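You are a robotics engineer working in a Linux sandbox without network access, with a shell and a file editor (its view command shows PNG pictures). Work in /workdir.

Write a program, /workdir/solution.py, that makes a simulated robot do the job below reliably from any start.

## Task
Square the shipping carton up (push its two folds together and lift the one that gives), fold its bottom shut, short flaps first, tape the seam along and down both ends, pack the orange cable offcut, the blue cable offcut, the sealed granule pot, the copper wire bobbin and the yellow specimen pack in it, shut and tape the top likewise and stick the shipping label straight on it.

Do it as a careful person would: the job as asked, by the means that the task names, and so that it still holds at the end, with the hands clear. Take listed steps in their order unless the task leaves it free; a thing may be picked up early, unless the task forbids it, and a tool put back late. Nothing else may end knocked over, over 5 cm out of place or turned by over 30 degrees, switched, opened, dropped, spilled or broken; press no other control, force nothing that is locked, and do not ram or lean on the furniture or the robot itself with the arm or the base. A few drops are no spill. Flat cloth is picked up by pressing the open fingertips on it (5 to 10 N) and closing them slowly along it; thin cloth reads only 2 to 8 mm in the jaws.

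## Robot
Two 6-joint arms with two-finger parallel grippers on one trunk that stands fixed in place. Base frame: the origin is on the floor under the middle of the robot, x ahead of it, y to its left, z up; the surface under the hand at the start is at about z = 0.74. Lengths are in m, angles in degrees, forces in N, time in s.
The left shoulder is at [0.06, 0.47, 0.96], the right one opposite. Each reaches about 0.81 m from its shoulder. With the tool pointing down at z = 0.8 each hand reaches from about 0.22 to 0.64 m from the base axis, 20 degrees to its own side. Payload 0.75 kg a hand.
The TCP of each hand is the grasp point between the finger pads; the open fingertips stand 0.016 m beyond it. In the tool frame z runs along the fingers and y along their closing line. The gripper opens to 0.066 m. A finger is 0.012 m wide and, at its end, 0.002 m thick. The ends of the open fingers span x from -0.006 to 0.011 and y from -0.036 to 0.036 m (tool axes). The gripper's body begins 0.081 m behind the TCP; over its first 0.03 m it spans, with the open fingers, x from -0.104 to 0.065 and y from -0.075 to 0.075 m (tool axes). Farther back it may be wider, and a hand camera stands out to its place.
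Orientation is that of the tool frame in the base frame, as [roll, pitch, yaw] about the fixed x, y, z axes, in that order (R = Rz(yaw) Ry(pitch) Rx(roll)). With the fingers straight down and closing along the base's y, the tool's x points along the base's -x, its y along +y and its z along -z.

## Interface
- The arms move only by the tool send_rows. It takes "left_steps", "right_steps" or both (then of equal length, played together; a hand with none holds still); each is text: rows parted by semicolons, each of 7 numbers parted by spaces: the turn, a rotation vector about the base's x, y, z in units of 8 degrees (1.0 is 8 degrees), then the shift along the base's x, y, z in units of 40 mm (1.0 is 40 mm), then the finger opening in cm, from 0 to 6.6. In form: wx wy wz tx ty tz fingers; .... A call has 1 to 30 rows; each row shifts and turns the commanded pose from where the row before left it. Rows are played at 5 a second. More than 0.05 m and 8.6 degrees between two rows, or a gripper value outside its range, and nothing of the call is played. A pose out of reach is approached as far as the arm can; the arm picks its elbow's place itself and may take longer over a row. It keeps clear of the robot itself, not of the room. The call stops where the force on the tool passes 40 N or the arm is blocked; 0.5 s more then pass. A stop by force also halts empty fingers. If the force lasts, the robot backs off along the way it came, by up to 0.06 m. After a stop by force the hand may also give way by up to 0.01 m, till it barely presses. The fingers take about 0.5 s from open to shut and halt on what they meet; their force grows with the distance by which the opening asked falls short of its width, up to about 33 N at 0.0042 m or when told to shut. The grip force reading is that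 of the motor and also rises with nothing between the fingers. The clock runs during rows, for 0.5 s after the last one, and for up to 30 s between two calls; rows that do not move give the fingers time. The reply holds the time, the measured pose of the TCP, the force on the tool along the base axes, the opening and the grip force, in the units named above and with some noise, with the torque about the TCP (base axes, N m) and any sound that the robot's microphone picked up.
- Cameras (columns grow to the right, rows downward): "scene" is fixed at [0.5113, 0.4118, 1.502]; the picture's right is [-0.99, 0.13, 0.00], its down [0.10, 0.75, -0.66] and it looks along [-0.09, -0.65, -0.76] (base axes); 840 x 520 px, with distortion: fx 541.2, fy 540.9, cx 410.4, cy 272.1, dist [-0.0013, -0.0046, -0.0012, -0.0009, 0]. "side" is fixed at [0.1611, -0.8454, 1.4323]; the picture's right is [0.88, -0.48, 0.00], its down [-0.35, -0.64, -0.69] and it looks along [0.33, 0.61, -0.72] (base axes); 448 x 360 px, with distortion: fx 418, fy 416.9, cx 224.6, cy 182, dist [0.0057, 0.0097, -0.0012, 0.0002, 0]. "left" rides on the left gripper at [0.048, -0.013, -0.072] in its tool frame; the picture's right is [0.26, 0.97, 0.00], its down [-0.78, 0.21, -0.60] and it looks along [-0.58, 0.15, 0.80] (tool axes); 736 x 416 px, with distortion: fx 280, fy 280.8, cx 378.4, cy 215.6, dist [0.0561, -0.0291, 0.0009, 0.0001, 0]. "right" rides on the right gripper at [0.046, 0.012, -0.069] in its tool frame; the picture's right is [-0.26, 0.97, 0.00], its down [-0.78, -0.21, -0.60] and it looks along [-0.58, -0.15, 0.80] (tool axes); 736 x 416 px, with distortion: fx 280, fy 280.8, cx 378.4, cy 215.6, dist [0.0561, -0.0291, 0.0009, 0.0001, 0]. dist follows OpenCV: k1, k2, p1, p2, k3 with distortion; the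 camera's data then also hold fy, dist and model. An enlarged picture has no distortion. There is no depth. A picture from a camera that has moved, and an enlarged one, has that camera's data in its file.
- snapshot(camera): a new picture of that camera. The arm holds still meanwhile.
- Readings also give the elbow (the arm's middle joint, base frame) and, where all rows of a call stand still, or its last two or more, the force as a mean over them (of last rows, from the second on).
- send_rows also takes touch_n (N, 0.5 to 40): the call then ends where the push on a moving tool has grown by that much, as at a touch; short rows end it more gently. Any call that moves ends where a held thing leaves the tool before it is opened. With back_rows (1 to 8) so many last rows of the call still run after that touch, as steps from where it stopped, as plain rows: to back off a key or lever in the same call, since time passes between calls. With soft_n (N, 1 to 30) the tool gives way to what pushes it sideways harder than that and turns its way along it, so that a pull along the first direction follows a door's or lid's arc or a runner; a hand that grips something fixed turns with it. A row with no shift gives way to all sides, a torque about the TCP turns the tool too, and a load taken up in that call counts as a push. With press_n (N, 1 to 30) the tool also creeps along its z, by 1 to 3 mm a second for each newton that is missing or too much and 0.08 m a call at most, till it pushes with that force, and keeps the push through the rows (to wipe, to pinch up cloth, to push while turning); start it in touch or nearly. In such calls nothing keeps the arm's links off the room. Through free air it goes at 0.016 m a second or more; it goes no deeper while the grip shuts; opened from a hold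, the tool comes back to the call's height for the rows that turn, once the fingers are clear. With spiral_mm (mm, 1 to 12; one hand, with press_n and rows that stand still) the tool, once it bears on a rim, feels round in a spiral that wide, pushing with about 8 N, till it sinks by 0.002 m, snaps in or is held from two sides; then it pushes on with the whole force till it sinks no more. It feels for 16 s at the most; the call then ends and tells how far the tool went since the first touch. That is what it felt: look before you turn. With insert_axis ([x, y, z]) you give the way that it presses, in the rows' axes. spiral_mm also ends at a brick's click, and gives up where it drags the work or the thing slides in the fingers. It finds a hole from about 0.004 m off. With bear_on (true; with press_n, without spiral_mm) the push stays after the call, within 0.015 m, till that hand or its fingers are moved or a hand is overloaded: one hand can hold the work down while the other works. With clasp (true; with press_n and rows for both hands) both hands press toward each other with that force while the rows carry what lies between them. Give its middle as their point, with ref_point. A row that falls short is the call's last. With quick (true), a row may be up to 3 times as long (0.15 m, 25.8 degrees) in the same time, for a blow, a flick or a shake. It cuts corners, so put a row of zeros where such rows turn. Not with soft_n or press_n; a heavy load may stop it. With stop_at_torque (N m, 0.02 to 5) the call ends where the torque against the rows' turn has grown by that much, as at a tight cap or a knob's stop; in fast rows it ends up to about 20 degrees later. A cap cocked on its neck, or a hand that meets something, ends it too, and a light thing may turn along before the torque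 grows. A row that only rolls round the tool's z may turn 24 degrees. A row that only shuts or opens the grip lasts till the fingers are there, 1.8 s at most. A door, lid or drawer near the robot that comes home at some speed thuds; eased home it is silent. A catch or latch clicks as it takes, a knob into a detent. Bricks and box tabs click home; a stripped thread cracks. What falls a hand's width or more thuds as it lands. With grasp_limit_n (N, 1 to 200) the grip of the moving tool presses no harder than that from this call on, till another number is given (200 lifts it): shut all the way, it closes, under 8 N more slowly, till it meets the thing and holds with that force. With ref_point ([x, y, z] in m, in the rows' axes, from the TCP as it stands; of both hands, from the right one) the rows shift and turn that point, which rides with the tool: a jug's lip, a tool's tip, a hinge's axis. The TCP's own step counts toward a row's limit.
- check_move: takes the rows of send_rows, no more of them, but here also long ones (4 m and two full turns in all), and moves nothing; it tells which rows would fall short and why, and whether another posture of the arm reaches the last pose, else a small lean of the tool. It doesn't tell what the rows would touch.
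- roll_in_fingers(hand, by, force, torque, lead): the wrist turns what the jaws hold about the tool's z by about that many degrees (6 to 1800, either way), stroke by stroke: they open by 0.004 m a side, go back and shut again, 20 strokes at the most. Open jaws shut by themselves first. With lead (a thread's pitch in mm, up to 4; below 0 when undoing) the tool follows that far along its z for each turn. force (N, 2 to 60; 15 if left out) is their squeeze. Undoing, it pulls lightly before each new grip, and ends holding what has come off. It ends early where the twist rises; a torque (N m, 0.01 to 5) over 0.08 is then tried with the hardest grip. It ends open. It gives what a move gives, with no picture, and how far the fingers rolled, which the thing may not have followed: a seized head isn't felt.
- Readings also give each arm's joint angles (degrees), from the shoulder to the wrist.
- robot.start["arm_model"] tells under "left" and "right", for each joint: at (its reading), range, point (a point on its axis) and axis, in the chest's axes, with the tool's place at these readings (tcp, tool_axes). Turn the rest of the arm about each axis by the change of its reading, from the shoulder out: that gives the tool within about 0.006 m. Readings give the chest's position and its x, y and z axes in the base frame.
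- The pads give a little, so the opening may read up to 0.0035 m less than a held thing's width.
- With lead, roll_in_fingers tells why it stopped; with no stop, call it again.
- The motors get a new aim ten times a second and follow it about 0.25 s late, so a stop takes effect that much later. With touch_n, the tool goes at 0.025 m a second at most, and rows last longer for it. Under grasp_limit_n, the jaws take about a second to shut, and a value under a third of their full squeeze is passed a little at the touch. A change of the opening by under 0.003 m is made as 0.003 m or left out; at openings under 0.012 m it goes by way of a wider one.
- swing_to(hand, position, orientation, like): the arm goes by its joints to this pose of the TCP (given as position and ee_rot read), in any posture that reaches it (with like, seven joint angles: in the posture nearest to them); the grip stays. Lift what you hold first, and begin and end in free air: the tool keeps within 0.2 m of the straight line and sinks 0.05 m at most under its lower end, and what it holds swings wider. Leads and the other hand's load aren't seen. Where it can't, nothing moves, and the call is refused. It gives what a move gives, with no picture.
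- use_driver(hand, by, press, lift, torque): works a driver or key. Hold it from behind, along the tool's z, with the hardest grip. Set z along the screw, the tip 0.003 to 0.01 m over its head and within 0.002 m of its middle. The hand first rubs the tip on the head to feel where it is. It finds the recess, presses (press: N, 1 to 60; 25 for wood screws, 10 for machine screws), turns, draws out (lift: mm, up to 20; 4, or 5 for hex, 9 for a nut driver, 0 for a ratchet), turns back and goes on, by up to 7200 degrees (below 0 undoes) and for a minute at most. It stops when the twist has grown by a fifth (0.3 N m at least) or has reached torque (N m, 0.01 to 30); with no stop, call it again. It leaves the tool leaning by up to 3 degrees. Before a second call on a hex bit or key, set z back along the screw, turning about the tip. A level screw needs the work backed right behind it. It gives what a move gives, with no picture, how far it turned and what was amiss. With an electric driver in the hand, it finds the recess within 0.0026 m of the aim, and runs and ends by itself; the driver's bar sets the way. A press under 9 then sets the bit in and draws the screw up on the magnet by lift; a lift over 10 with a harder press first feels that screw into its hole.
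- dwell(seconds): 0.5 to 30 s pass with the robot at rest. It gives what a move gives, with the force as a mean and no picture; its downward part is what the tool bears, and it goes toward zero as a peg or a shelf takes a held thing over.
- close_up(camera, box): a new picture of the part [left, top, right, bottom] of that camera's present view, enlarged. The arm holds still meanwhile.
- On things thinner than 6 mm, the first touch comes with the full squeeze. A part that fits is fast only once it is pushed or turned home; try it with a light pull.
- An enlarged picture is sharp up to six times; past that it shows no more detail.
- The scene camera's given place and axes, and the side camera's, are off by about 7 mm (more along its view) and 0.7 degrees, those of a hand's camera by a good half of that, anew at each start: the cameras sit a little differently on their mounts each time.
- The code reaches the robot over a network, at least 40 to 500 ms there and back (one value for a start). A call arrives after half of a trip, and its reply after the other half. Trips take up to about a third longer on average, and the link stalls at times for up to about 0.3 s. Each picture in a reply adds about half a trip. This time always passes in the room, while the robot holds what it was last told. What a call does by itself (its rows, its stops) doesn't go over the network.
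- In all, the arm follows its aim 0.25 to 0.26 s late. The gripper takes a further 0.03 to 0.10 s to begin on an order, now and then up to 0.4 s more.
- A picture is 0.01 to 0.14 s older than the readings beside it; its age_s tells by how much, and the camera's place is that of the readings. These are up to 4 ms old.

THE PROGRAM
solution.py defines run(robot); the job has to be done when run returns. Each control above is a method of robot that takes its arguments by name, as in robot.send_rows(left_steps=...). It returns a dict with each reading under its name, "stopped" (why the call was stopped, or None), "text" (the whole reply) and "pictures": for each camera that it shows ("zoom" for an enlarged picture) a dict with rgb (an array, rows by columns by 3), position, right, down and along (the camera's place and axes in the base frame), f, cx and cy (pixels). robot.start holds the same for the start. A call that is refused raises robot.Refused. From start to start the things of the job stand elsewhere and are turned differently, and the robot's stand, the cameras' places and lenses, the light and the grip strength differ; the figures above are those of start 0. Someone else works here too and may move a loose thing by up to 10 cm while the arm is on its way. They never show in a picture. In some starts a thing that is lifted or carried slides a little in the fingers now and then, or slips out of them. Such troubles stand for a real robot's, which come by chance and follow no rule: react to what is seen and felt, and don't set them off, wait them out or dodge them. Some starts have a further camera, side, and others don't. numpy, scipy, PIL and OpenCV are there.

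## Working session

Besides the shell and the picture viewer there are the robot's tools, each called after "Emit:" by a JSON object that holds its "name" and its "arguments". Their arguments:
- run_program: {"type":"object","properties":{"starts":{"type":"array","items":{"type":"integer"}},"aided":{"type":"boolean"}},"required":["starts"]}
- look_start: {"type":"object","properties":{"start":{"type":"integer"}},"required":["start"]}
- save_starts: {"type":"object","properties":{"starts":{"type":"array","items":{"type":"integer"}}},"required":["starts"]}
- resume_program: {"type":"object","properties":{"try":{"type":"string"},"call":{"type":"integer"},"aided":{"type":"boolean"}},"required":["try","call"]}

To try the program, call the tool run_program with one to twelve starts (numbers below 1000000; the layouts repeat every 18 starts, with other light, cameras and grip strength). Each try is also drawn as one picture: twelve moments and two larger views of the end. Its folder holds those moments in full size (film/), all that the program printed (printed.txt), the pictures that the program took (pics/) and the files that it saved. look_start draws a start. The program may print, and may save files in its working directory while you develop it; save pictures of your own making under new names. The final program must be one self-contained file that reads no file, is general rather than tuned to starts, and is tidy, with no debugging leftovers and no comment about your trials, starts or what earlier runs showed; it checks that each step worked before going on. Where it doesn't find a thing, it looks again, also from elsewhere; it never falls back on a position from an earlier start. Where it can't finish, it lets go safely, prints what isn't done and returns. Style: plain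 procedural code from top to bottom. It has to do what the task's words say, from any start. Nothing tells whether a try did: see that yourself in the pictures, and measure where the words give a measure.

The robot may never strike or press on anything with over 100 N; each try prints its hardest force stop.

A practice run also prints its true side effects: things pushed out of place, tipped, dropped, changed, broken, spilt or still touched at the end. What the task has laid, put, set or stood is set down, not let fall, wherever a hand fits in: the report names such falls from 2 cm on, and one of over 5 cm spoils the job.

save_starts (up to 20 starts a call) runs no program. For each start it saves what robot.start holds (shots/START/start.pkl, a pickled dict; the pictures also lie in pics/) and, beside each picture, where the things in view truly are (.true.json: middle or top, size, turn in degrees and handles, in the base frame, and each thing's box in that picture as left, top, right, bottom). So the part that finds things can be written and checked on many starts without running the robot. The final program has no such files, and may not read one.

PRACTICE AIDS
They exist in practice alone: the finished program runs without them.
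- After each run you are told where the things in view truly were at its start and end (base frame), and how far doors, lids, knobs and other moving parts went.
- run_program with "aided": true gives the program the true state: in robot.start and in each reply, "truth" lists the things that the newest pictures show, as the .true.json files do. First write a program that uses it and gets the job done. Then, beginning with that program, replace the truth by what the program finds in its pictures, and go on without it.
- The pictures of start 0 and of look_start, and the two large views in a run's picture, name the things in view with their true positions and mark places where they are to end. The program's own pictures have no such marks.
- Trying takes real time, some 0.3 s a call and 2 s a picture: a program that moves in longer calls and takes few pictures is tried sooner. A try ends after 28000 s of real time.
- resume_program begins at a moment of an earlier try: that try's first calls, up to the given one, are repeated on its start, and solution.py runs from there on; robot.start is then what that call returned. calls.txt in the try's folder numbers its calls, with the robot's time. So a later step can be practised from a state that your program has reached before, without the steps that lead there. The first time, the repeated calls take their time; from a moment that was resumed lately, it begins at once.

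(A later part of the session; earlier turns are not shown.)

```bash
cd /workdir; cat src/a_motion.py src/b_vision.py
```

```text
import re
from itertools import islice, product

import cv2
import numpy as np
from scipy.spatial import cKDTree
from scipy.spatial.transform import Rotation

A = np.array
X, Y, Z = np.eye(3)
DOWN = np.diag([-1.0, 1.0, -1.0])
TABLE = 0.74
HANDS = ("left", "right")
SHOULDER = {"left": A([0.06, 0.47, 0.96]), "right": A([0.06, -0.47, 0.96])}
UPPER_ARM, UPPER_ARM_OFFSET, FOREARM, WRIST = 0.3058, 11.22, 0.300, 0.1997
FOLDED, STRETCH = 0.16, 0.598
FRICTION_BAND = A([0.22, 0.82, 0.48, 0.26, 0.28, 0.26])
TIP = 0.016
OPEN = 0.066

S = {}  # the robot, its last reply, the commanded poses and openings, and what is known of the scene


class Failed(Exception):
    """A step could not be done."""


# ---------------------------------------------------------------- geometry

def unit(v):
    return A(v, float) / np.linalg.norm(v)


def rot(axis, deg):
    return Rotation.from_rotvec(unit(axis) * np.radians(deg)).as_matrix()


def turned(degs):
    return Rotation.from_rotvec(np.radians(degs)).as_matrix()


def heading(deg):
    return rot(Z, deg)[:, 0]


def azimuth(v):
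    return np.degrees(np.arctan2(v[1], v[0]))


def wrap(deg, period=360):
    return (deg + period / 2) % period - period / 2


def sin(deg):
    return np.sin(np.radians(deg))


def cos(deg):
    return np.cos(np.radians(deg))


def at_height(p, z):
    return A([p[0], p[1], z])


def turn_between(R1, R2):
    return np.degrees(Rotation.from_matrix(R2 @ R1.T).as_rotvec())


def tool(az, tilt=0, roll=0):
    """Fingers down, swung by tilt toward the azimuth az, then rolled about themselves."""
    return rot(Z, az) @ rot(Y, -tilt) @ DOWN @ rot(Z, roll)


def tip_at(p, R, gap=None):
    """The waypoint that puts the middle of the fingertips at p."""
    return A(p, float) - TIP * R[:, 2], R, gap


def joints_for(hand, p, R):
    """The six joint angles for a TCP pose, and the distance from shoulder to wrist."""
    d = A(p) - WRIST * R[:, 2] - SHOULDER[hand]
    span = np.linalg.norm(d)
    s = min(span, UPPER_ARM + FOREARM - 1e-6)
    rise = np.degrees(np.arctan2(d[2], np.hypot(d[0], d[1])))
    up = rise + np.degrees(np.arccos(np.clip((UPPER_ARM ** 2 + s * s - FOREARM ** 2) / (2 * UPPER_ARM * s), -1, 1)))
    pitch = -np.degrees(np.arctan2(s * sin(rise) - UPPER_ARM * sin(up), s * cos(rise) - UPPER_ARM * cos(up)))
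    q1, q2 = azimuth(d), 90 - up - UPPER_ARM_OFFSET
    wrist = (rot(Z, q1) @ rot(Y, pitch)).T @ R @ tool(0, 90).T
    return A([q1, q2, pitch - q2 + 90, *Rotation.from_matrix(wrist).as_euler("XYX", degrees=True)]), span


def pose_for(hand, q):
    """The TCP pose at six joint angles."""
    fore = rot(Z, q[0]) @ rot(Y, q[1] + q[2] - 90)
    R = fore @ Rotation.from_euler("XYX", q[3:], degrees=True).as_matrix() @ tool(0, 90)
    upper = rot(Z, q[0]) @ rot(Y, q[1] + UPPER_ARM_OFFSET) @ Z
    return SHOULDER[hand] + UPPER_ARM * upper + FOREARM * fore[:, 0] + WRIST * R[:, 2], R


def leeway(hand, p, R):
    """How far a pose lies within the arm's range; a degree of a joint counts as 2 mm."""
    q, span = joints_for(hand, p, R)
    return min(STRETCH - span, span - FOLDED, min(70 - q[1], 172 - abs(q[3]), q[4] - 4, 126 - q[4], 172 - abs(q[5])) / 500)


def reaches(hand, p, R):
    return leeway(hand, p, R) > 0.015


# ---------------------------------------------------------------- motion

def bent(hand, p, R, joints, shift):
    """A TCP pose after each joint has turned on a little and the arm's foot has shifted."""
    q = joints_for(hand, p, R)[0]
    (p0, R0), (p1, R1) = pose_for(hand, q), pose_for(hand, q + joints)
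    return p + p1 - p0 + shift, R1 @ R0.T @ R


def reading(hand):
    reply = S["reply"]
    return A(reply[hand + "_position"]), Rotation.from_euler("xyz", reply[hand + "_ee_rot"], degrees=True).as_matrix()


def pose(hand):
    """The true TCP pose: the reading, put right by the arm's calibration."""
    return bent(hand, *reading(hand), S["error"][hand][:6], S["error"][hand][6:9])


def fingertips(hand):
    p, R = pose(hand)
    return p + TIP * R[:, 2]


def opening(hand):
    return S["reply"][hand + "_finger_gap"]


def shifted(hand, d, R=None, gap=None):
    """The waypoint that lies d from the pose aimed at."""
    return S["aim"][hand][0] + A(d, float), R, gap


def lead(hand, before, p, R, slack):
    """The command that brings the tool to (p, R): friction keeps each joint behind its command, so it is led by that much."""
    q = joints_for(hand, p, R)[0]
    band = FRICTION_BAND * [1, np.linalg.norm((p - WRIST * R[:, 2] - SHOULDER[hand])[:2]) / 0.35, 1, 1, 1, 1]
    slack = np.clip(slack + 8 * wrap(q - joints_for(hand, *before)[0]), -band, band)
    return bent(hand, p, R, slack - S["error"][hand][:6], -S["error"][hand][6:9]), slack


def rebase(hand):
    """In free air the tool is where it reads: go on from there."""
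    S["aim"][hand] = pose(hand)
    S["command"][hand] = lead(hand, pose(hand), *pose(hand), S["slack"][hand])[0]


def in_steps(ways, step, turn, hold):
    """Cut waypoints (position, orientation, opening; None keeps one) into steps of one row each."""
    steps = {h: [(*S["aim"][h], S["gap"][h])] for h in ways}
    for i in range(max(map(len, ways.values()))):
        legs = {}
        for h, way in ways.items():
            now, point = steps[h][-1], [*way[min(i, len(way) - 1)], None, None]
            p, R, gap = [now[k] if point[k] is None else point[k] for k in range(3)]
            legs[h] = now, A(p) - now[0], turn_between(now[1], R), gap
        n = max(1, *(int(np.ceil(max(np.linalg.norm(d) / step, np.linalg.norm(w) / turn) - 1e-6)) for _, d, w, _ in legs.values()))
        for h, (now, d, w, gap) in legs.items():
            steps[h] += [(now[0] + d * k / n, turned(w * k / n) @ now[1], gap) for k in range(1, n + 1)]
    return {h: way[1:] + way[-1:] * hold for h, way in steps.items()}


def rows_for(hand, steps):
    """The rows for these steps, and the aim, command, slack and opening after each."""
    aim, command, slack = S["aim"][hand], S["command"][hand], S["slack"][hand]
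    rows, states = [], []
    for p, R, gap in steps:
        wanted, slack = lead(hand, aim, p, R, slack)
        d, w = wanted[0] - command[0], turn_between(command[1], wanted[1])
        d, w = d / max(1, np.linalg.norm(d) / 0.049), w / max(1, np.linalg.norm(w) / 8.5)
        aim, command = (p, R), (command[0] + d, turned(w) @ command[1])
        rows.append(A([*(w / 8), *(d / 0.04), min(6.6, gap * 100)]))
        states.append((aim, command, slack, gap))
    return rows, states


def go(step=0.04, turn=8, hold=0, left=None, right=None, **options):
    """Play waypoints for one hand or both. Gives None, or why the move ended early."""
    steps = in_steps({h: way for h, way in zip(HANDS, (left, right)) if way}, step, turn, hold)
    for first in range(0, len(next(iter(steps.values()))), 30):
        plan = {h: rows_for(h, steps[h][first:first + 30]) for h in steps}
        text = {h + "_steps": ";".join(" ".join("%.5f" % v for v in row) for row in plan[h][0]) for h in plan}
        reply = S["reply"] = S["robot"].send_rows(**text, **options)
        S["heard"] += " ".join(re.findall(r"heard: (.*)", reply["text"]))
        short = re.search(r"(left|right) hand out of reach[^\n]*", reply["text"])
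        why = reply["stopped"] or (short and short.group(0))
        row = why and re.search(r"row (\d+)", why)
        for h, (rows, states) in plan.items():
            last = min(int(row.group(1)), len(rows)) - 1 if row else -1
            aim, command, slack, S["gap"][h] = states[last]
            if why and "row's line" in why:
                way = rows[last][3:6] / max(1e-9, np.linalg.norm(rows[last][3:6]))
                aim, command = [(p + way * ((now(h)[0] - p) @ way), R) for (p, R), now in ((aim, pose), (command, reading))]
            elif reply["stopped"] or (short and short.group(1) == h):
                aim, command, slack = pose(h), reading(h), np.zeros(6)
            S["aim"][h], S["command"][h], S["slack"][h] = aim, command, slack
        if why:
            return why
    return None


def move(hand, *way, **options):
    return go(**{hand: list(way)}, **options)


def grip(hand, gap, hold=3, **options):
    return move(hand, (None, None, gap), hold=hold, **options)


def wait(seconds):
    S["reply"] = S["robot"].dwell(seconds=seconds)


def touch(hand, d, force=8):
    """Move by d until the fingers meet something; true if they did. The joints' friction is taken up first, lest it pass for a touch."""
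    end = shifted(hand, d)
    return bool(move(hand, shifted(hand, unit(d) * 0.006), step=0.003) or move(hand, end, step=0.004, touch_n=force))


def settle(within=0.003, **goals):
    """In free air, bring one hand or both exactly to a waypoint."""
    for _ in range(3):
        for h in goals:
            rebase(h)
        off = {h: [goal] for h, goal in goals.items() if np.linalg.norm(goal[0] - pose(h)[0]) > within
               or (len(goal) > 1 and np.linalg.norm(turn_between(pose(h)[1], goal[1])) > 1.5)}
        if not off or go(step=0.01, turn=3, **off):
            return


def arc(hand, start, p, R, gap=None):
    """Waypoints through free air: the wrist joints turn evenly while the TCP goes in a straight line."""
    q0, q1 = joints_for(hand, *start[:2])[0], joints_for(hand, p, R)[0]
    way = []
    for k in np.linspace(0, 1, int(max(np.abs(q1 - q0).max() / 8, np.linalg.norm(p - start[0]) / 0.04)) + 2)[1:]:
        by_joints, facing = pose_for(hand, q0 + (q1 - q0) * k)
        straight = start[0] + (A(p) - start[0]) * k
        way.append((straight if leeway(hand, straight, facing) > -0.008 and joints_for(hand, straight, facing)[1] < STRETCH else by_joints, facing, gap))
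    return way


def begin(robot):
    S.update(robot=robot, reply=robot.start, heard="", error={h: np.zeros(15) for h in HANDS}, grey={}, fingers={}, eye={}, at={}, clouds={}, load={}, packed=[])
    S["aim"], S["command"] = {h: pose(h) for h in HANDS}, {h: reading(h) for h in HANDS}
    S["slack"], S["gap"] = {h: np.zeros(6) for h in HANDS}, {h: opening(h) for h in HANDS}


# ---------------------------------------------------------------- pictures

# hue from, hue to, strength from, strength to, least brightness; all against the grey of the table
COLOURS = {"card": (42, 95, 0.14, 0.55, 0.25), "yellow": (76, 100, 0.42, 9, 0.2), "tape": (48, 75, 0.5, 9, 0.2),
           "orange": (20, 48, 0.36, 9, 0.3), "copper": (25, 55, 0.4, 9, 0.1), "red": (-12, 17, 0.25, 9, 0.2),
           "blue": (200, 260, 0.25, 9, 0.15)}
DARK = 0.36
MARGIN = 8
PLATFORM_FRONT, PLATFORM_TOP = 0.17, 0.833


def view_of(camera, picture):
    """A picture without its distortion, with the camera's data and, for a hand's camera, that hand's reading."""
    K = A([[picture["f"], 0, picture["cx"]], [0, picture.get("fy", picture["f"]), picture["cy"]], [0, 0, 1]])
    size = picture["rgb"].shape[1::-1]
    maps = cv2.initUndistortRectifyMap(K, A(picture.get("dist", np.zeros(5)), float), None, K, size, cv2.CV_32FC1)
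    rgb = cv2.remap(np.ascontiguousarray(picture["rgb"], np.float32), *maps, cv2.INTER_LINEAR, borderMode=cv2.BORDER_REPLICATE)
    view = dict(camera=camera, K=K, size=A(size), given=(A(picture["position"]), A([picture[k] for k in ("right", "down", "along")]).T),
                read=reading(camera) if camera in HANDS else None)
    rgb = cv2.GaussianBlur(rgb, (0, 0), 0.7)
    if camera not in S["grey"]:
        S["grey"][camera] = table_grey(view, rgb)
    view["rgb"] = rgb / S["grey"][camera]
    red, green, blue = np.log(view["rgb"] + 0.04).transpose(2, 0, 1)
    view.update(hue=np.degrees(np.arctan2(green - blue, red - green)), strength=np.hypot(red - green, green - blue),
                bright=view["rgb"].max(2), white=np.minimum(green, blue) / 0.3, dull=-np.minimum(green, blue) / 0.3)
    view["open"] = camera in HANDS and opening(camera) > OPEN - 0.004
    return view


def table_grey(view, rgb):
    spots = np.mgrid[0.25:0.62:0.004, -0.7:0.3:0.004, TABLE:TABLE + 1].reshape(3, -1).T
    colours = sample(rgb, project(view, spots)[None])[0]
    steps = np.abs(np.diff(np.log(colours + 5), axis=1))
    return np.median(colours[(steps.max(1) < 0.17) & (colours[:, 1] > 65)], 0).astype(np.float32)


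def look(camera):
    return view_of(camera, S["robot"].snapshot(camera=camera)["pictures"][camera])


def placed(view, error=None):
    """The true place and axes of the camera that took a picture."""
    if not view["read"]:
        return view["given"]
    error = S["error"][view["camera"]] if error is None else error
    if view.get("known", (None,))[0] != error.tobytes():
        (p, R), (place, axes) = view["read"], view["given"]
        q, Q = bent(view["camera"], p, R, error[:6], error[6:9])
        view["known"] = error.tobytes(), (q + Q @ R.T @ (place - p + axes @ error[9:12]), Q @ R.T @ axes @ turned(error[12:]))
    return view["known"][1]


def project(view, points, error=None):
    place, axes = placed(view, error)
    d = (A(points) - place) @ axes
    return d[..., :2] / np.maximum(d[..., 2:], 0.01) * np.diag(view["K"])[:2] + view["K"][:2, 2]


def on_level(view, pixels, z):
    """Where the rays through these pixels meet the height z."""
    place, axes = placed(view)
    flat = (A(pixels, float) - view["K"][:2, 2]) / np.diag(view["K"])[:2]
    rays = flat @ axes[:, :2].T + axes[:, 2]
    return place + rays * (z - place[2]) / np.minimum(rays[..., 2:], -0.02)


def sample(image, pixels):
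    return cv2.remap(image, np.float32(np.clip(pixels, -9, 9999)), None, cv2.INTER_LINEAR, borderValue=0)


def in_frame(view, pixels):
    return ((pixels > MARGIN) & (pixels < view["size"] - MARGIN)).all(-1)


def in_sight(view, pixels):
    """Which of these pixels lie in the picture and are not hidden by the hand's own fingers or the robot's platform."""
    fingers = S["fingers"][view["camera"]] if view["open"] and view["camera"] in S["fingers"] else np.float32(view["bright"] < DARK)
    return in_frame(view, pixels) & (sample(fingers, pixels) < 0.5) & (on_level(view, pixels, PLATFORM_TOP)[..., 0] > PLATFORM_FRONT + 0.008)


def ramp(value, at, width):
    return np.clip((value - at) / width + 0.5, 0, 1)


def likeness(view, colour):
    """How much each pixel looks like a colour, from 0 to 1."""
    if colour not in view:
        first, last, weak, strong, dim = COLOURS[colour]
        off = np.abs(wrap(view["hue"] - (first + last) / 2))
        view[colour] = np.float32(ramp(-off, (first - last) / 2, 8) * ramp(view["strength"], weak, 0.6 * weak)
                                  * ramp(-view["strength"], -strong, 0.15) * ramp(view["bright"], dim, 0.1))
    return view[colour]


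# ---------------------------------------------------------------- fitting shapes to outlines

def outline(view, corners, sizes, clear):
    """Points on the outline of a union of convex parts, each as two corners, a share between them and an outward normal."""
    ends = np.cumsum([0, *sizes])
    hulls = [a + cv2.convexHull(np.float32(corners[a:b]), returnPoints=False)[:, 0] for a, b in zip(ends, ends[1:])]
    cover = np.zeros(view["size"][::-1], np.float32)
    for hull in hulls:
        cv2.fillConvexPoly(cover, np.int32(np.round(corners[hull] * 16)), 1, shift=4)
    i, j = np.concatenate(hulls), np.concatenate([np.roll(hull, -1) for hull in hulls])
    length = np.linalg.norm(corners[j] - corners[i], axis=1)
    count = np.clip(np.round(length / 6), 1, 400).astype(int) * (length > 1)
    i, j, t = np.repeat(i, count), np.repeat(j, count), np.concatenate([(np.arange(n) + 0.5) / max(n, 1) for n in count])[:, None]
    points, normals = corners[i] * (1 - t) + corners[j] * t, (corners[j] - corners[i]) @ [[0, -1], [1, 0]] / np.repeat(length, count)[:, None]
    beyond = sample(cover, points[None] + normals[None] * np.linspace(2, clear, 4)[:, None, None]) if len(i) else np.zeros((1, 0))
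    keep = in_frame(view, points) & (beyond.max(0) < 0.5)
    return i[keep], j[keep], t[keep], points[keep], normals[keep]


def match(view, corners, sizes, colour, width):
    """Seek the edge of a colour across the outline, up to width pixels off. Dark pixels may be fingers and tell nothing."""
    i, j, t, points, normals = outline(view, corners, sizes, max(2.5, width / 2))
    steps = np.arange(-width - 2, width + 2.01, 0.5)
    pixels = points[:, None] + normals[:, None] * steps[:, None]
    if not len(i):
        return i, j, t, points, normals, 0
    like, lit = sample(likeness(view, colour), pixels), in_sight(view, pixels)
    if colour in COLOURS:
        lit &= (sample(view["bright"], pixels) > DARK) | (like > 0.5)
    drop = (like[:, :-8] - like[:, 8:]) * lit[:, 8:] * lit[:, :-8]
    offsets = steps[4:-4]
    best = np.argmax(np.minimum(drop, 1 + drop / 10) * (1 - 0.35 * (offsets / width) ** 2), 1)
    peak = drop[np.arange(len(i)), best]
    weights = np.maximum(drop - 0.4 * peak[:, None], 0) * (np.abs(np.arange(len(offsets)) - best[:, None]) <= 6)
    found = peak > 0.5
    edges = points + normals * (weights @ offsets / (weights.sum(1) + 1e-9))[:, None]
    seen = found | (lit[:, len(steps) // 2 - 5] & lit[:, len(steps) // 2 + 5])
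    return i[found], j[found], t[found], edges[found], normals[found], seen.sum()


def fit(views, shape, guess, spread, widths=(20, 12, 6, 3), errors=None, more=None):
    """Fit the parameters of a shape, a list of (colour, convex parts), to its outlines in the views.

    Gives the parameters, how far each may still be off, and for each view how many outline points agree and how many were seen."""
    guess, spread = A(guess, float), A(spread, float)
    x = guess.copy()

    def drawn(x):
        bodies = [(colour, np.concatenate(parts), [len(part) for part in parts]) for colour, parts in shape(x)]
        return [(view, project(view, points, errors and errors(x)[view["camera"]]), sizes, colour)
                for view in views for colour, points, sizes in bodies]

    def misses(x):
        return [((c[i] * (1 - t) + c[j] * t - edges) * normals).sum(1) for (_, c, _, _), (i, j, t, edges, normals, _) in zip(drawn(x), matches)]

    def misfit(x):
        return np.concatenate([*misses(x), more(x) if more else []])

    for width in widths:
        matches = [match(*body, width) for body in drawn(x)]
        r = misfit(x)
        J = np.stack([(misfit(x + step) - r) / 0.01 for step in np.diag(spread) * 0.01], 1)
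        move_by, held = np.zeros(len(x)), len(r) - (len(more(x)) if more else 0)
        for scale in np.geomspace(width / 2, max(1, width / 6), 6):
            weights = np.r_[0.1 / (1 + ((r + J @ move_by)[:held] / scale) ** 2) ** 2 / max(1, width / 4), np.ones(len(r) - held)]
            H = J.T @ (J * weights[:, None]) + np.eye(len(x))
            move_by = -np.linalg.solve(H, J.T @ (weights * r) + (x - guess) / spread)
        x = x + move_by * spread
    agree = A([((np.abs(miss) < 2).sum(), m[5]) for miss, m in zip(misses(x), matches)]).reshape(len(views), -1, 2).sum(1)
    return x, np.sqrt(np.diag(np.linalg.inv(H))) * spread, agree


def frame(x, y, az, z=TABLE):
    """A function that takes points from a thing's own axes to the base frame."""
    R = rot(Z, az)
    return lambda points: A(points, float) @ R.T + [x, y, z]


def block(x, y, z):
    return A([(a, b, c) for a in x for b in y for c in z], float)


def drum(radius, z, centre=(0, 0), corners=16):
    return A([(centre[0] + radius * cos(a), centre[1] + radius * sin(a), h) for a in np.arange(corners) * 360 / corners for h in z])
```

```bash
cd /workdir; cat src/c_things.py src/d_room.py src/e_survey.py
```

```text
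# ---------------------------------------------------------------- calibration

ERROR_SPREAD = A([0.5, 0.5, 0.5, 2, 2, 2, 0.004, 0.004, 0.004, 0.002, 0.002, 0.006, 0.35, 0.35, 0.35])
FINGER_CORNERS = A([[0.0075, -0.033, 0.017], [0.0075, 0.033, 0.017]])


def flat_shape(x):
    place = frame(*x[:3])
    panels = ((-0.2025, -0.0375, 0.1325, 0.0075, 0.0135), (-0.0325, 0.2025, 0.1365, 0.0135, 0.0135), (0.0375, 0.2025, 0.132, 0.003, 0.008),
              (-0.2025, 0.0325, 0.1345, 0.002, 0.002), (-0.2055, 0.2055, 0.049, 0.005, 0.012))
    return [("card", [place([(a, -t, za), (a, t, za), (b, t, zb), (b, -t, zb)]) for a, b, t, za, zb in panels])]


def finger_corners(views):
    """Where the corners of the open fingertips lie in a hand's pictures; they are what stays dark in all of them."""
    bright, (p, R) = np.max([view["bright"] for view in views], 0), views[0]["read"]
    found = []
    for corner in FINGER_CORNERS:
        at, beyond = project(views[0], p + A([corner, corner + A([1, -20 * corner[1], 1]) / 1000]) @ R.T, np.zeros(15))
        left, top = np.int32(at) - 50
        patch = bright[top:top + 100, left:left + 100]
        _, labels, stats, _ = cv2.connectedComponentsWithStats(np.uint8(patch < np.percentile(patch, [5, 70]).mean()))
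        pixels = np.argwhere(labels == 1 + np.argmax(stats[1:, 4]))[:, ::-1] + [left, top]
        found.append(pixels[np.argmax(pixels @ (beyond - at))])
    return A(found)


def finger_mask(views):
    """The pixels that a hand's open fingers hide."""
    dark = np.uint8(np.sort([view["bright"] for view in views], 0)[-2] < 0.5)
    return np.float32(cv2.dilate(cv2.morphologyEx(dark, cv2.MORPH_OPEN, np.ones((3, 3))), np.ones((9, 9))))


def calibrate(views, flat):
    """Find the errors of both arms and cameras, and the flat carton's pose, from pictures of it."""
    first = {h: next(view for view in views if view["camera"] == h) for h in HANDS}
    corners = {h: finger_corners([view for view in views if view["camera"] == h]) for h in HANDS}

    def errors(x):
        return {"left": x[3:18], "right": x[18:]}

    def corner_misses(x):
        on_hand = {h: np.r_[np.zeros(9), errors(x)[h][9:]] for h in HANDS}
        return np.ravel([project(first[h], first[h]["read"][0] + FINGER_CORNERS @ first[h]["read"][1].T, on_hand[h]) - corners[h] for h in HANDS]) / 2

    x, sd, agree = fit(views, flat_shape, np.r_[flat, np.zeros(30)], np.r_[0.05, 0.05, 10, ERROR_SPREAD, ERROR_SPREAD],
                      (45, 35, 25, 18, 12, 8, 5, 3), errors, corner_misses)
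    return x[:3], errors(x), agree


# ---------------------------------------------------------------- finding things

ORANGE, BLUE, POT, BOBBIN, PACK = "orange cable offcut", "blue cable offcut", "sealed granule pot", "copper wire bobbin", "yellow specimen pack"
# colour, length, width, height
ITEMS = {ORANGE: ("orange", 0.15, 0.028, 0.028), BLUE: ("blue", 0.15, 0.024, 0.024), POT: ("red", 0.044, 0.044, 0.04),
         BOBBIN: ("copper", 0.048, 0.048, 0.036), PACK: ("yellow", 0.084, 0.042, 0.028)}
TAGS = {BOBBIN: (0.0305, 0.0127), PACK: (0.07, 0.027)}  # the white tags on their tops
LABEL = (0.114, 0.076, TABLE + 0.075)
FEEDER = block((-0.026, 0.084), (-0.059, 0.059), (0, 0.075))
# the tape gun's own axes: from the middle of its handle, x toward the nose, y toward the roll, z along the roll's axis
GUN = "tape gun"
GUN_HEIGHT = TABLE + 0.029
HANDLE = block((-0.058, 0.07), (-0.0105, 0.0105), (-0.013, 0.013))
HUB = drum(0.0365, (0.027,), (0.13, 0.0265))
ROLL = drum(0.0535, (-0.025, 0.025), (0.13, 0.0265))
NOSE = block((0.17, 0.25), (-0.05, 0.02), (-0.029, 0.029))
ROLLER, ROLLER_RADIUS = A([0.234, -0.0335, 0]), 0.012
BAND = np.concatenate([drum(ROLLER_RADIUS, (-0.025, 0.025), ROLLER[:2]), block((0.183,), (0.03,), (-0.025, 0.025))])  # the tape from the roll to the roller


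def plan_grid(x, y, z, cell):
    return np.mgrid[x[0]:x[1]:cell, y[0]:y[1]:cell, z:z + 1][..., 0].transpose(1, 2, 0)


def spread_out(views, grid, image):
    """The median over the views of an image of each, laid on the points of a grid; NaN where none sees it."""
    layers = []
    for view in views:
        pixels, (place, axes) = project(view, grid), placed(view)
        seen = in_sight(view, pixels) & ((grid - place) @ axes[:, 2] > 0.04) & (place[2] - grid[..., 2] > 0.4 * np.linalg.norm(grid - place, axis=2))
        layers.append(np.ma.masked_array(sample(np.float32(image(view)), pixels), ~seen))
    return np.float32(np.ma.median(np.ma.stack(layers), 0).filled(np.nan))


def votes_for(views, colour, grid):
    """For each point of a grid: 1 where the views show the colour, -1 where they show another, 0 where none can tell."""
    return np.nan_to_num(2 * spread_out(views, grid, lambda view: likeness(view, colour)) - 1)


def best_place(votes, grid, pattern, azimuths):
    """Where a pattern of weighted rectangles (x from, x to, y from, y to, weight; later ones cover earlier ones) gathers most votes."""
    cell, best = grid[1, 0, 0] - grid[0, 0, 0], (-9,)
    half = int(np.abs(A(pattern)[:, :4]).max() * 1.42 / cell) + 1
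    offsets = np.mgrid[-half:half + 1, -half:half + 1].transpose(1, 2, 0) * cell
    for az in azimuths:
        x, y = (offsets @ rot(Z, az)[:2, :2]).transpose(2, 0, 1)
        owner = np.max([(k + 1) * ((x >= a) & (x <= b) & (y >= c) & (y <= d)) for k, (a, b, c, d, _) in enumerate(pattern)], 0)
        kernel = (np.r_[0, A(pattern)[:, 4]] / np.maximum(1, np.bincount(owner.ravel(), minlength=len(pattern) + 1)))[owner]
        scores = cv2.filter2D(votes, -1, np.float32(kernel), borderType=cv2.BORDER_CONSTANT)
        at = np.unravel_index(np.argmax(scores), scores.shape)
        best = max(best, (scores[at], *grid[at][:2], az))
    return A(best[1:]), best[0]


def patch(length, width, rim):
    return [(-length / 2 - rim, length / 2 + rim, -width / 2 - rim, width / 2 + rim, -0.3), (-length / 2, length / 2, -width / 2, width / 2, 0.7)]


def refine(views, shape, rough, least=12, share=0.5):
    """Fit a shape's place on the table from a rough one; None unless most of its outline agrees."""
    x, _, agree = fit(views, shape, rough, (0.015, 0.015, 10), (14, 8, 5, 3))
    return x if agree[:, 0].sum() >= max(least, share * agree[:, 1].sum()) else None


def find_flat(views):
    grid = plan_grid((0.1, 0.68), (-0.7, 0.2), TABLE + 0.008, 0.006)
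    rough, score = best_place(votes_for(views, "card", grid), grid, patch(0.41, 0.27, 0.03), range(-135, -44, 3))
    return rough if score > 0.3 else None


def item_corners(name):
    _, length, width, height = ITEMS[name]
    if "cable" in name:
        return drum(width / 2, (-length / 2, length / 2))[:, ::-1] + Z * height / 2
    return drum(width / 2, (0, height)) if length == width else block((-length / 2, length / 2), (-width / 2, width / 2), (0, height))


def item_shape(name):
    colour, _, _, height = ITEMS[name]
    parts = [(colour, drum(0.022, (0.03, 0.04)) if name == POT else item_corners(name))] * (name != BOBBIN)
    if name in TAGS:
        parts.append(("white", block(*A(TAGS[name])[:, None] * [-0.5, 0.5], (height,))))
    return lambda x: [(colour, [frame(*x)(corners)]) for colour, corners in parts]


def find_item(views, name, x_range, y_range):
    """An item's x, y and azimuth, or None."""
    colour, length, width, height = ITEMS[name]
    grid = plan_grid(x_range, y_range, TABLE + height * (0.5 if "cable" in name else 1), 0.003)
    if name in TAGS:
        votes, (length, width) = tag_votes(views, name, grid), TAGS[name]
    else:
        votes = cv2.morphologyEx(votes_for(views, colour, grid), cv2.MORPH_CLOSE, np.ones((9, 9) if name == POT else (1, 1)))
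    if "label" in S["at"]:
        votes[(np.abs((grid - at_height(S["at"]["label"], 0)) @ rot(Z, S["at"]["label"][2]) - X * 0.015)[..., :2] < (0.075, 0.062)).all(2)] = -1
    for _ in range(4):
        rough, score = best_place(votes, grid, patch(length, width, 0.012), range(-90, 90, 180 if name == POT else 6))
        place = refine(views, item_shape(name), rough, least=8, share=0.7 if name == BOBBIN else 0.55) if score > 0.15 else None
        if place is not None:
            return place
        votes[np.linalg.norm(grid[..., :2] - rough[:2], axis=2) < 0.025] = -1
    return None


def tag_votes(views, name, grid):
    """Votes for white, where the item's own colour lies near and no other item's right beside it."""
    votes = np.nan_to_num(np.clip(spread_out(views, grid, lambda view: 2 * above_table(view) - 1), -1, 1), nan=-0.5)
    own = np.max([votes_for([view], ITEMS[name][0], grid) for view in views], 0)
    other = np.max([votes_for(views, colour, grid) for colour in {"red", "yellow", "card"} - {ITEMS[name][0], name == PACK and "card"}], 0)
    return np.where((cv2.dilate(own, np.ones((25, 25))) > 0.3) & (cv2.dilate(other, np.ones((7, 7))) < 0.3), votes, np.float32(-1))


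def above_table(view):
    """How much whiter than the table each pixel is."""
    return view["white"] - np.median(view["white"][(view["bright"] > 0.55) & (view["strength"] < 0.08)])


def label_shape(x):
    length, width, height = LABEL
    return [("white", [frame(*x, height)(block((-length / 2, length / 2), (-width / 2, width / 2), (0,)))]),
            ("dull", [frame(*x)(FEEDER)])]


def find_label(views):
    """The middle of the label on its feeder, and the azimuth from its free end to its far end."""
    grid = plan_grid((0.3, 0.75), (-0.25, 0.35), LABEL[2], 0.003)
    votes = np.nan_to_num(np.clip(spread_out(views, grid, lambda view: view["white"] + 0.5), -1, 1))
    rough, score = best_place(votes, grid, [(-0.024, 0.082, -0.057, 0.057, -0.5), (-0.055, 0.057, -0.038, 0.038, 0.5)], range(-45, 46, 3))
    return refine(views, label_shape, rough) if score > 0.3 else None


def gun_shape(x):
    place = frame(*x, GUN_HEIGHT)
    return [("red", [place(HANDLE)]), ("red", [place(HUB)])]


def find_gun(views):
    grid = plan_grid((0.15, 0.8), (-0.9, -0.3), TABLE + 0.048, 0.004)
    pattern = [(-0.07, 0.08, -0.03, 0.03, -0.2), (-0.058, 0.07, -0.011, 0.011, 0.4), (0.1, 0.16, -0.004, 0.056, 0.4)]
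    rough, score = best_place(votes_for(views, "red", grid), grid, pattern, range(-60, 61, 3))
    return refine(views, gun_shape, rough) if score > 0.3 else None


def filled(corners, cell=0.012):
    """Points all over an upright convex thing, from its corners."""
    hull = np.float32(corners[cv2.convexHull(np.float32(corners[:, :2]), returnPoints=False)[:, 0], :2])
    low, high = corners.min(0), corners.max(0)
    rim = np.concatenate([np.linspace(a, b, int(np.linalg.norm(b - a) / cell) + 1, endpoint=False) for a, b in zip(hull, np.roll(hull, -1, 0))])
    inner = [p for p in plan_grid((low[0], high[0]), (low[1], high[1]), 0, cell).reshape(-1, 3)[:, :2] if cv2.pointPolygonTest(hull, tuple(p), False) > 0]
    sides = [np.c_[rim, np.full(len(rim), z)] for z in np.linspace(high[2], low[2], int((high[2] - low[2]) / cell) + 1, endpoint=False)]
    return np.concatenate([*sides, np.c_[np.reshape(inner, (-1, 2)), np.full(len(inner), high[2])]])


def find_table(views):
    """The x of the table's near edge, the y of its left edge, and the leaflet's foot (x, y, azimuth) or None."""
    grid = plan_grid((0.15, 0.72), (-0.8, 0.62), TABLE, 0.004)
    level = spread_out(views, grid, above_table)
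    warm = spread_out(views, grid, lambda view: np.log((view["rgb"][..., 0] + 0.04) / (view["rgb"][..., 1] + 0.04)))
    bare = (np.abs(level) < 0.7) & (np.abs(warm - np.nanmedian(warm[40:90])) < 0.03)
    rows, columns = bare[:, 25:260].mean(1), bare[40:].mean(0)
    near = grid[max(k for k in range(45) if k < 5 or rows[k - 3:k].max() < 0.15), 0, 0]
    left = grid[0, min(k for k in range(250, len(columns)) if k > len(columns) - 4 or columns[k:k + 3].max() < 0.15), 1]
    paper = np.float32(np.where(bare, -1, np.nan_to_num(warm) > 0.025))
    leaflet, score = best_place(paper[75:, 25:240], grid[75:, 25:240], [(-0.025, 0, -0.2, 0.2, -0.5), (0.001, 0.05, -0.2, 0.2, 0.5)], range(-21, 22, 3))
    return near, left, leaflet if score > 0.55 else None


# ---------------------------------------------------------------- room to move

# the boxes that hold the gripper's rail, its cameras and the wrist, in the tool frame
BODY = A([[(-0.028, -0.075, -0.125), (0.028, 0.075, -0.07)], [(-0.104, -0.035, -0.14), (0.065, 0.035, -0.078)],
          [(-0.05, -0.05, -0.26), (0.05, 0.05, -0.12)]])
BODY_CORNERS = np.concatenate([block(*box.T) for box in BODY])
PLATFORM = block((0.14, PLATFORM_FRONT), (-0.6, 0.6), (0.8, PLATFORM_TOP))
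REST = {"left": (A([0.27, 0.3, 1.08]), tool(0), OPEN), "right": (A([0.27, -0.55, 1.08]), tool(0), OPEN)}


def obstacles(*without):
    """Points on all known things but the named ones."""
    return np.concatenate([cloud for name, cloud in S["clouds"].items() if name not in without])


def apart(points, cloud):
    return cKDTree(cloud).query(points)[0].min()


def room(p, R, gap, cloud):
    """How far the hand at this pose is from a cloud of points, and its body from the table."""
    q = (cloud[np.abs(cloud - p + 0.1 * R[:, 2]).max(1) < 0.22] - p) @ R
    back = np.clip((TIP - q[:, 2]) / 0.075, 0, 1)
    fingers = np.max([np.abs(q[:, 0] - 0.002) - 0.009 - 0.006 * back, np.abs(q[:, 1]) - gap / 2 - 0.003 - 0.033 * back, np.abs(q[:, 2] + 0.03) - 0.046], 0)
    body = np.maximum(BODY[:, :1] - q, q - BODY[:, 1:]).max(2)
    return min(fingers.min(initial=0.1), body.min(initial=0.1), p[2] + (BODY_CORNERS @ R[2]).min() - TABLE)


def margin(poses, cloud):
    """The least leeway and room of some (hand, waypoint) pairs."""
    return min(min(leeway(h, p, R), room(p, R, gap, cloud) + 0.005) for h, (p, R, gap) in poses)


def raised(hand, p, R, z):
    """The point above p at height z, drawn toward the shoulder until the arm reaches it."""
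    p = at_height(p, max(z, p[2]))
    for _ in range(12):
        p = p + at_height(SHOULDER[hand] - p, 0) * 0.03 * (joints_for(hand, p, R)[1] > STRETCH - 0.012)
    return p, R


def route(hand, p, R, gap=None):
    """Waypoints to a pose that keep the hand and its load clear of all known things, with no more of a detour than need be."""
    ends, cloud, load = [S["aim"][hand], (A(p), R)], obstacles(), S["load"].get(hand)
    tree = load is not None and cKDTree(cloud)

    def clear(q, Q):
        return min(room(q, Q, S["gap"][hand] if gap is None else gap, cloud), tree.query(q + load @ Q.T)[0].min() if tree else 1)

    def spare(q, Q, _):
        """Near its ends a way may pass as closely as they lie."""
        return clear(q, Q) - min(0.025, *(close + 0.2 * np.linalg.norm(np.r_[q - e, turn_between(Q, E) / 500]) for (e, E), close in zip(ends, at_ends)))

    at_ends, best = [clear(*end) - 0.003 for end in ends], (-9, None)
    for rise, back in [(None, 0), *product((0, 0.04, 0.08, 0.13, 0.19, 0.26), (0, 0.07))]:
        backed = [(e - back * E[:, 2] * reaches(hand, e - back * E[:, 2], E), E) for e, E in ends]
        stops = ends if rise is None else [ends[0], backed[0], *(raised(hand, *end, max(e[2] for e, _ in ends) + rise) for end in backed), backed[1], ends[1]]
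        way = [point for a, b in zip(stops, stops[1:]) if a[1] is not b[1] or b is ends[1] or np.any(a[0] != b[0]) for point in arc(hand, a, *b, gap)]
        worst = min(min(spare(*point), leeway(hand, *point[:2]) + 0.009) for point in way)
        if worst >= 0:
            return way
        best = max(best, (worst - len(way) / 20000, way), key=lambda tried: tried[0])
    return best[1]


def travel(left=None, right=None, **options):
    """Take one hand or both through free air to a waypoint. Gives None, or why they did not get there."""
    goals = {h: point for h, point in zip(HANDS, (left, right)) if point}
    for _ in range(2):
        why = go(**{h: route(h, *point) for h, point in goals.items()}, **options)
        if not why or "out of reach" not in why:
            break
    if not why:
        for h in goals:
            rebase(h)
    return why


def vantage(hand, points, az=None, slope=55):
    """A free waypoint from which the hand's camera has these points in sight, looking about toward az and down by slope."""
    points = points[::len(points) // 60 + 1]
    target, eye, cloud, ways = (points.min(0) + points.max(0)) / 2, S["eye"][hand], obstacles(), []
    az = azimuth(target - SHOULDER[hand]) if az is None else az
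    for turn, steeper, aside in product(range(-45, 46, 15), (-20, -10, 0, 10, 20), (2, 10, 18)):
        R, sight = tool(az + turn, 54 - slope - steeper + aside), heading(az + turn) * cos(slope + steeper) - Z * sin(slope + steeper)
        for distance in (0.22, 0.28, 0.34, 0.4, 0.46, 0.52, 0.58):
            view = dict(eye, given=(target - distance * sight, R @ eye["given"][1]))
            pixels = project(view, points)[None]
            worth = 2 * in_frame(view, pixels).mean() + in_sight(view, pixels).mean() - abs(turn) / 300 - abs(steeper) / 200 - 0.6 * distance
            ways.append((worth, view["given"][0] - R @ eye["given"][0], R))
    for _, p, R in sorted(ways, key=lambda way: -way[0]):
        if p[0] > 0.2 and p[2] > 0.86 and reaches(hand, p, R) and room(p, R, OPEN, cloud) > 0.03:
            return p, R, OPEN
    return REST[hand]


def around(place, size):
    """Points on the table around a place."""
    return plan_grid(place[0] + A([-size, size]), place[1] + A([-size, size]), TABLE + 0.02, size / 3).reshape(-1, 3)


def look_from(hand, p, R, gap=OPEN):
    travel(**{hand: (A(p), R, gap)})
    return look(hand)


# ---------------------------------------------------------------- the survey

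LOOKOUTS = {
    "right": [((0.25, -0.33, 1.12), (0, 0, 0)), ((0.4, -0.25, 1), (-60, 40, 180)), ((0.3, -0.15, 1), (75, 40, 90)),
              ((0.4, -0.2, 1), (150, 30, -90)), ((0.3, -0.45, 1), (60, 50, 180)), ((0.36, -0.6, 1.1), (0, 0, 0))],
    "left": [((0.4, 0.24, 1.08), (0, 0, 0)), ((0.4, 0.05, 1), (-120, 20, -90)), ((0.4, 0.2, 1), (-135, 50, 0)),
             ((0.35, 0.1, 1), (-30, 50, 180)), ((0.25, 0.05, 1.1), (15, 20, 180)), ((0.25, 0.15, 1.1), (0, 0, 0))]}
FLAT = block((-0.2055, 0.2055), (-0.1365, 0.1365), (0, 0.013))


def note(name, place):
    """Keep a thing's place, and the points that it fills."""
    if name == GUN:
        parts = [part + Z * (GUN_HEIGHT - TABLE) for part in (HANDLE, ROLL, NOSE)]
    elif name == "leaflet":
        parts = [block((k, k + 0.001), (-0.21, 0.21), (k * 1.43, k * 1.43 + 0.001)) for k in np.arange(0, 0.19, 0.01)]
    else:
        parts = [item_corners(name)] if name in ITEMS else [FLAT] if name == "flat" else [FEEDER, block((-0.057, -0.026), (-0.04, 0.04), (0.07, 0.075))]
    S["at"][name] = A(place)
    S["clouds"][name] = np.concatenate([filled(frame(*place)(part)) for part in parts])


def seek(name, views, near=None):
    """Find a thing in these views, within 0.14 m of a place if one is given, and note where it is."""
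    if name in ITEMS:
        ranges = [(v - 0.2, v + 0.2) for v in near[:2]] if near is not None else ((S["edge"] - 0.05, 0.8), (-0.45, S["side"] + 0.05))
        place = find_item(views, name, *ranges)
    else:
        place = {GUN: find_gun, "label": find_label}[name](views)
    if place is not None:
        note(name, place)
    return place is not None


def search(name):
    """Look for a thing from one place after another until it is found."""
    spots = [("right", (0.4, -0.6)), ("right", (0.5, -0.45)), ("right", (0.45, -0.75))] if name == GUN else [
        ("left", (0.42, 0.12)), ("left", (0.42, 0.35)), ("left", (0.55, 0.1)), ("right", (0.42, -0.1)), ("right", (0.42, -0.4))]
    for slope, (hand, spot) in product((65, 50), spots):
        travel(**{h: REST[h] for h in HANDS if h != hand})
        if seek(name, [look_from(hand, *vantage(hand, around(spot, 0.15), slope=slope))]):
            return
    raise Failed("the %s was not found" % name)


def survey():
    """Calibrate both arms on the flat carton, and find all things."""
    S["clouds"]["platform"] = filled(PLATFORM, 0.02)
    for lift in (0, 0.02, 0.04):
        views = []
        travel(**REST)
        for hand, lookouts in LOOKOUTS.items():
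            views += [look_from(hand, p + Z * lift, tool(*angles)) for p, angles in lookouts]
            travel(**{hand: REST[hand]})
        rough = find_flat(views)
        if rough is not None:
            flat, errors, agree = calibrate(views, rough)
            if all(sum(good > max(30, 0.75 * seen) for good, seen in half) >= 3 for half in np.split(agree, 2)):
                break
    else:
        raise Failed("the flat carton was not found")
    S["error"] = errors
    by_hand = {h: [view for view in views if view["camera"] == h] for h in HANDS}
    for h in HANDS:
        rebase(h)
        view = by_hand[h][0]
        (p, R), (place, axes) = view["read"], view["given"]
        S["eye"][h] = dict(camera=h, K=view["K"], size=view["size"], open=True, read=None, given=((place - p) @ R, R.T @ axes))
        S["fingers"][h] = finger_mask(by_hand[h])
    note("flat", flat)
    S["edge"], S["side"], leaflet = find_table(views)
    if leaflet is not None:
        note("leaflet", leaflet)
    for name in [name for name in (GUN, "label", *ITEMS) if not seek(name, by_hand["right"][::5] if name == GUN else by_hand["left"])]:
        search(name)
```

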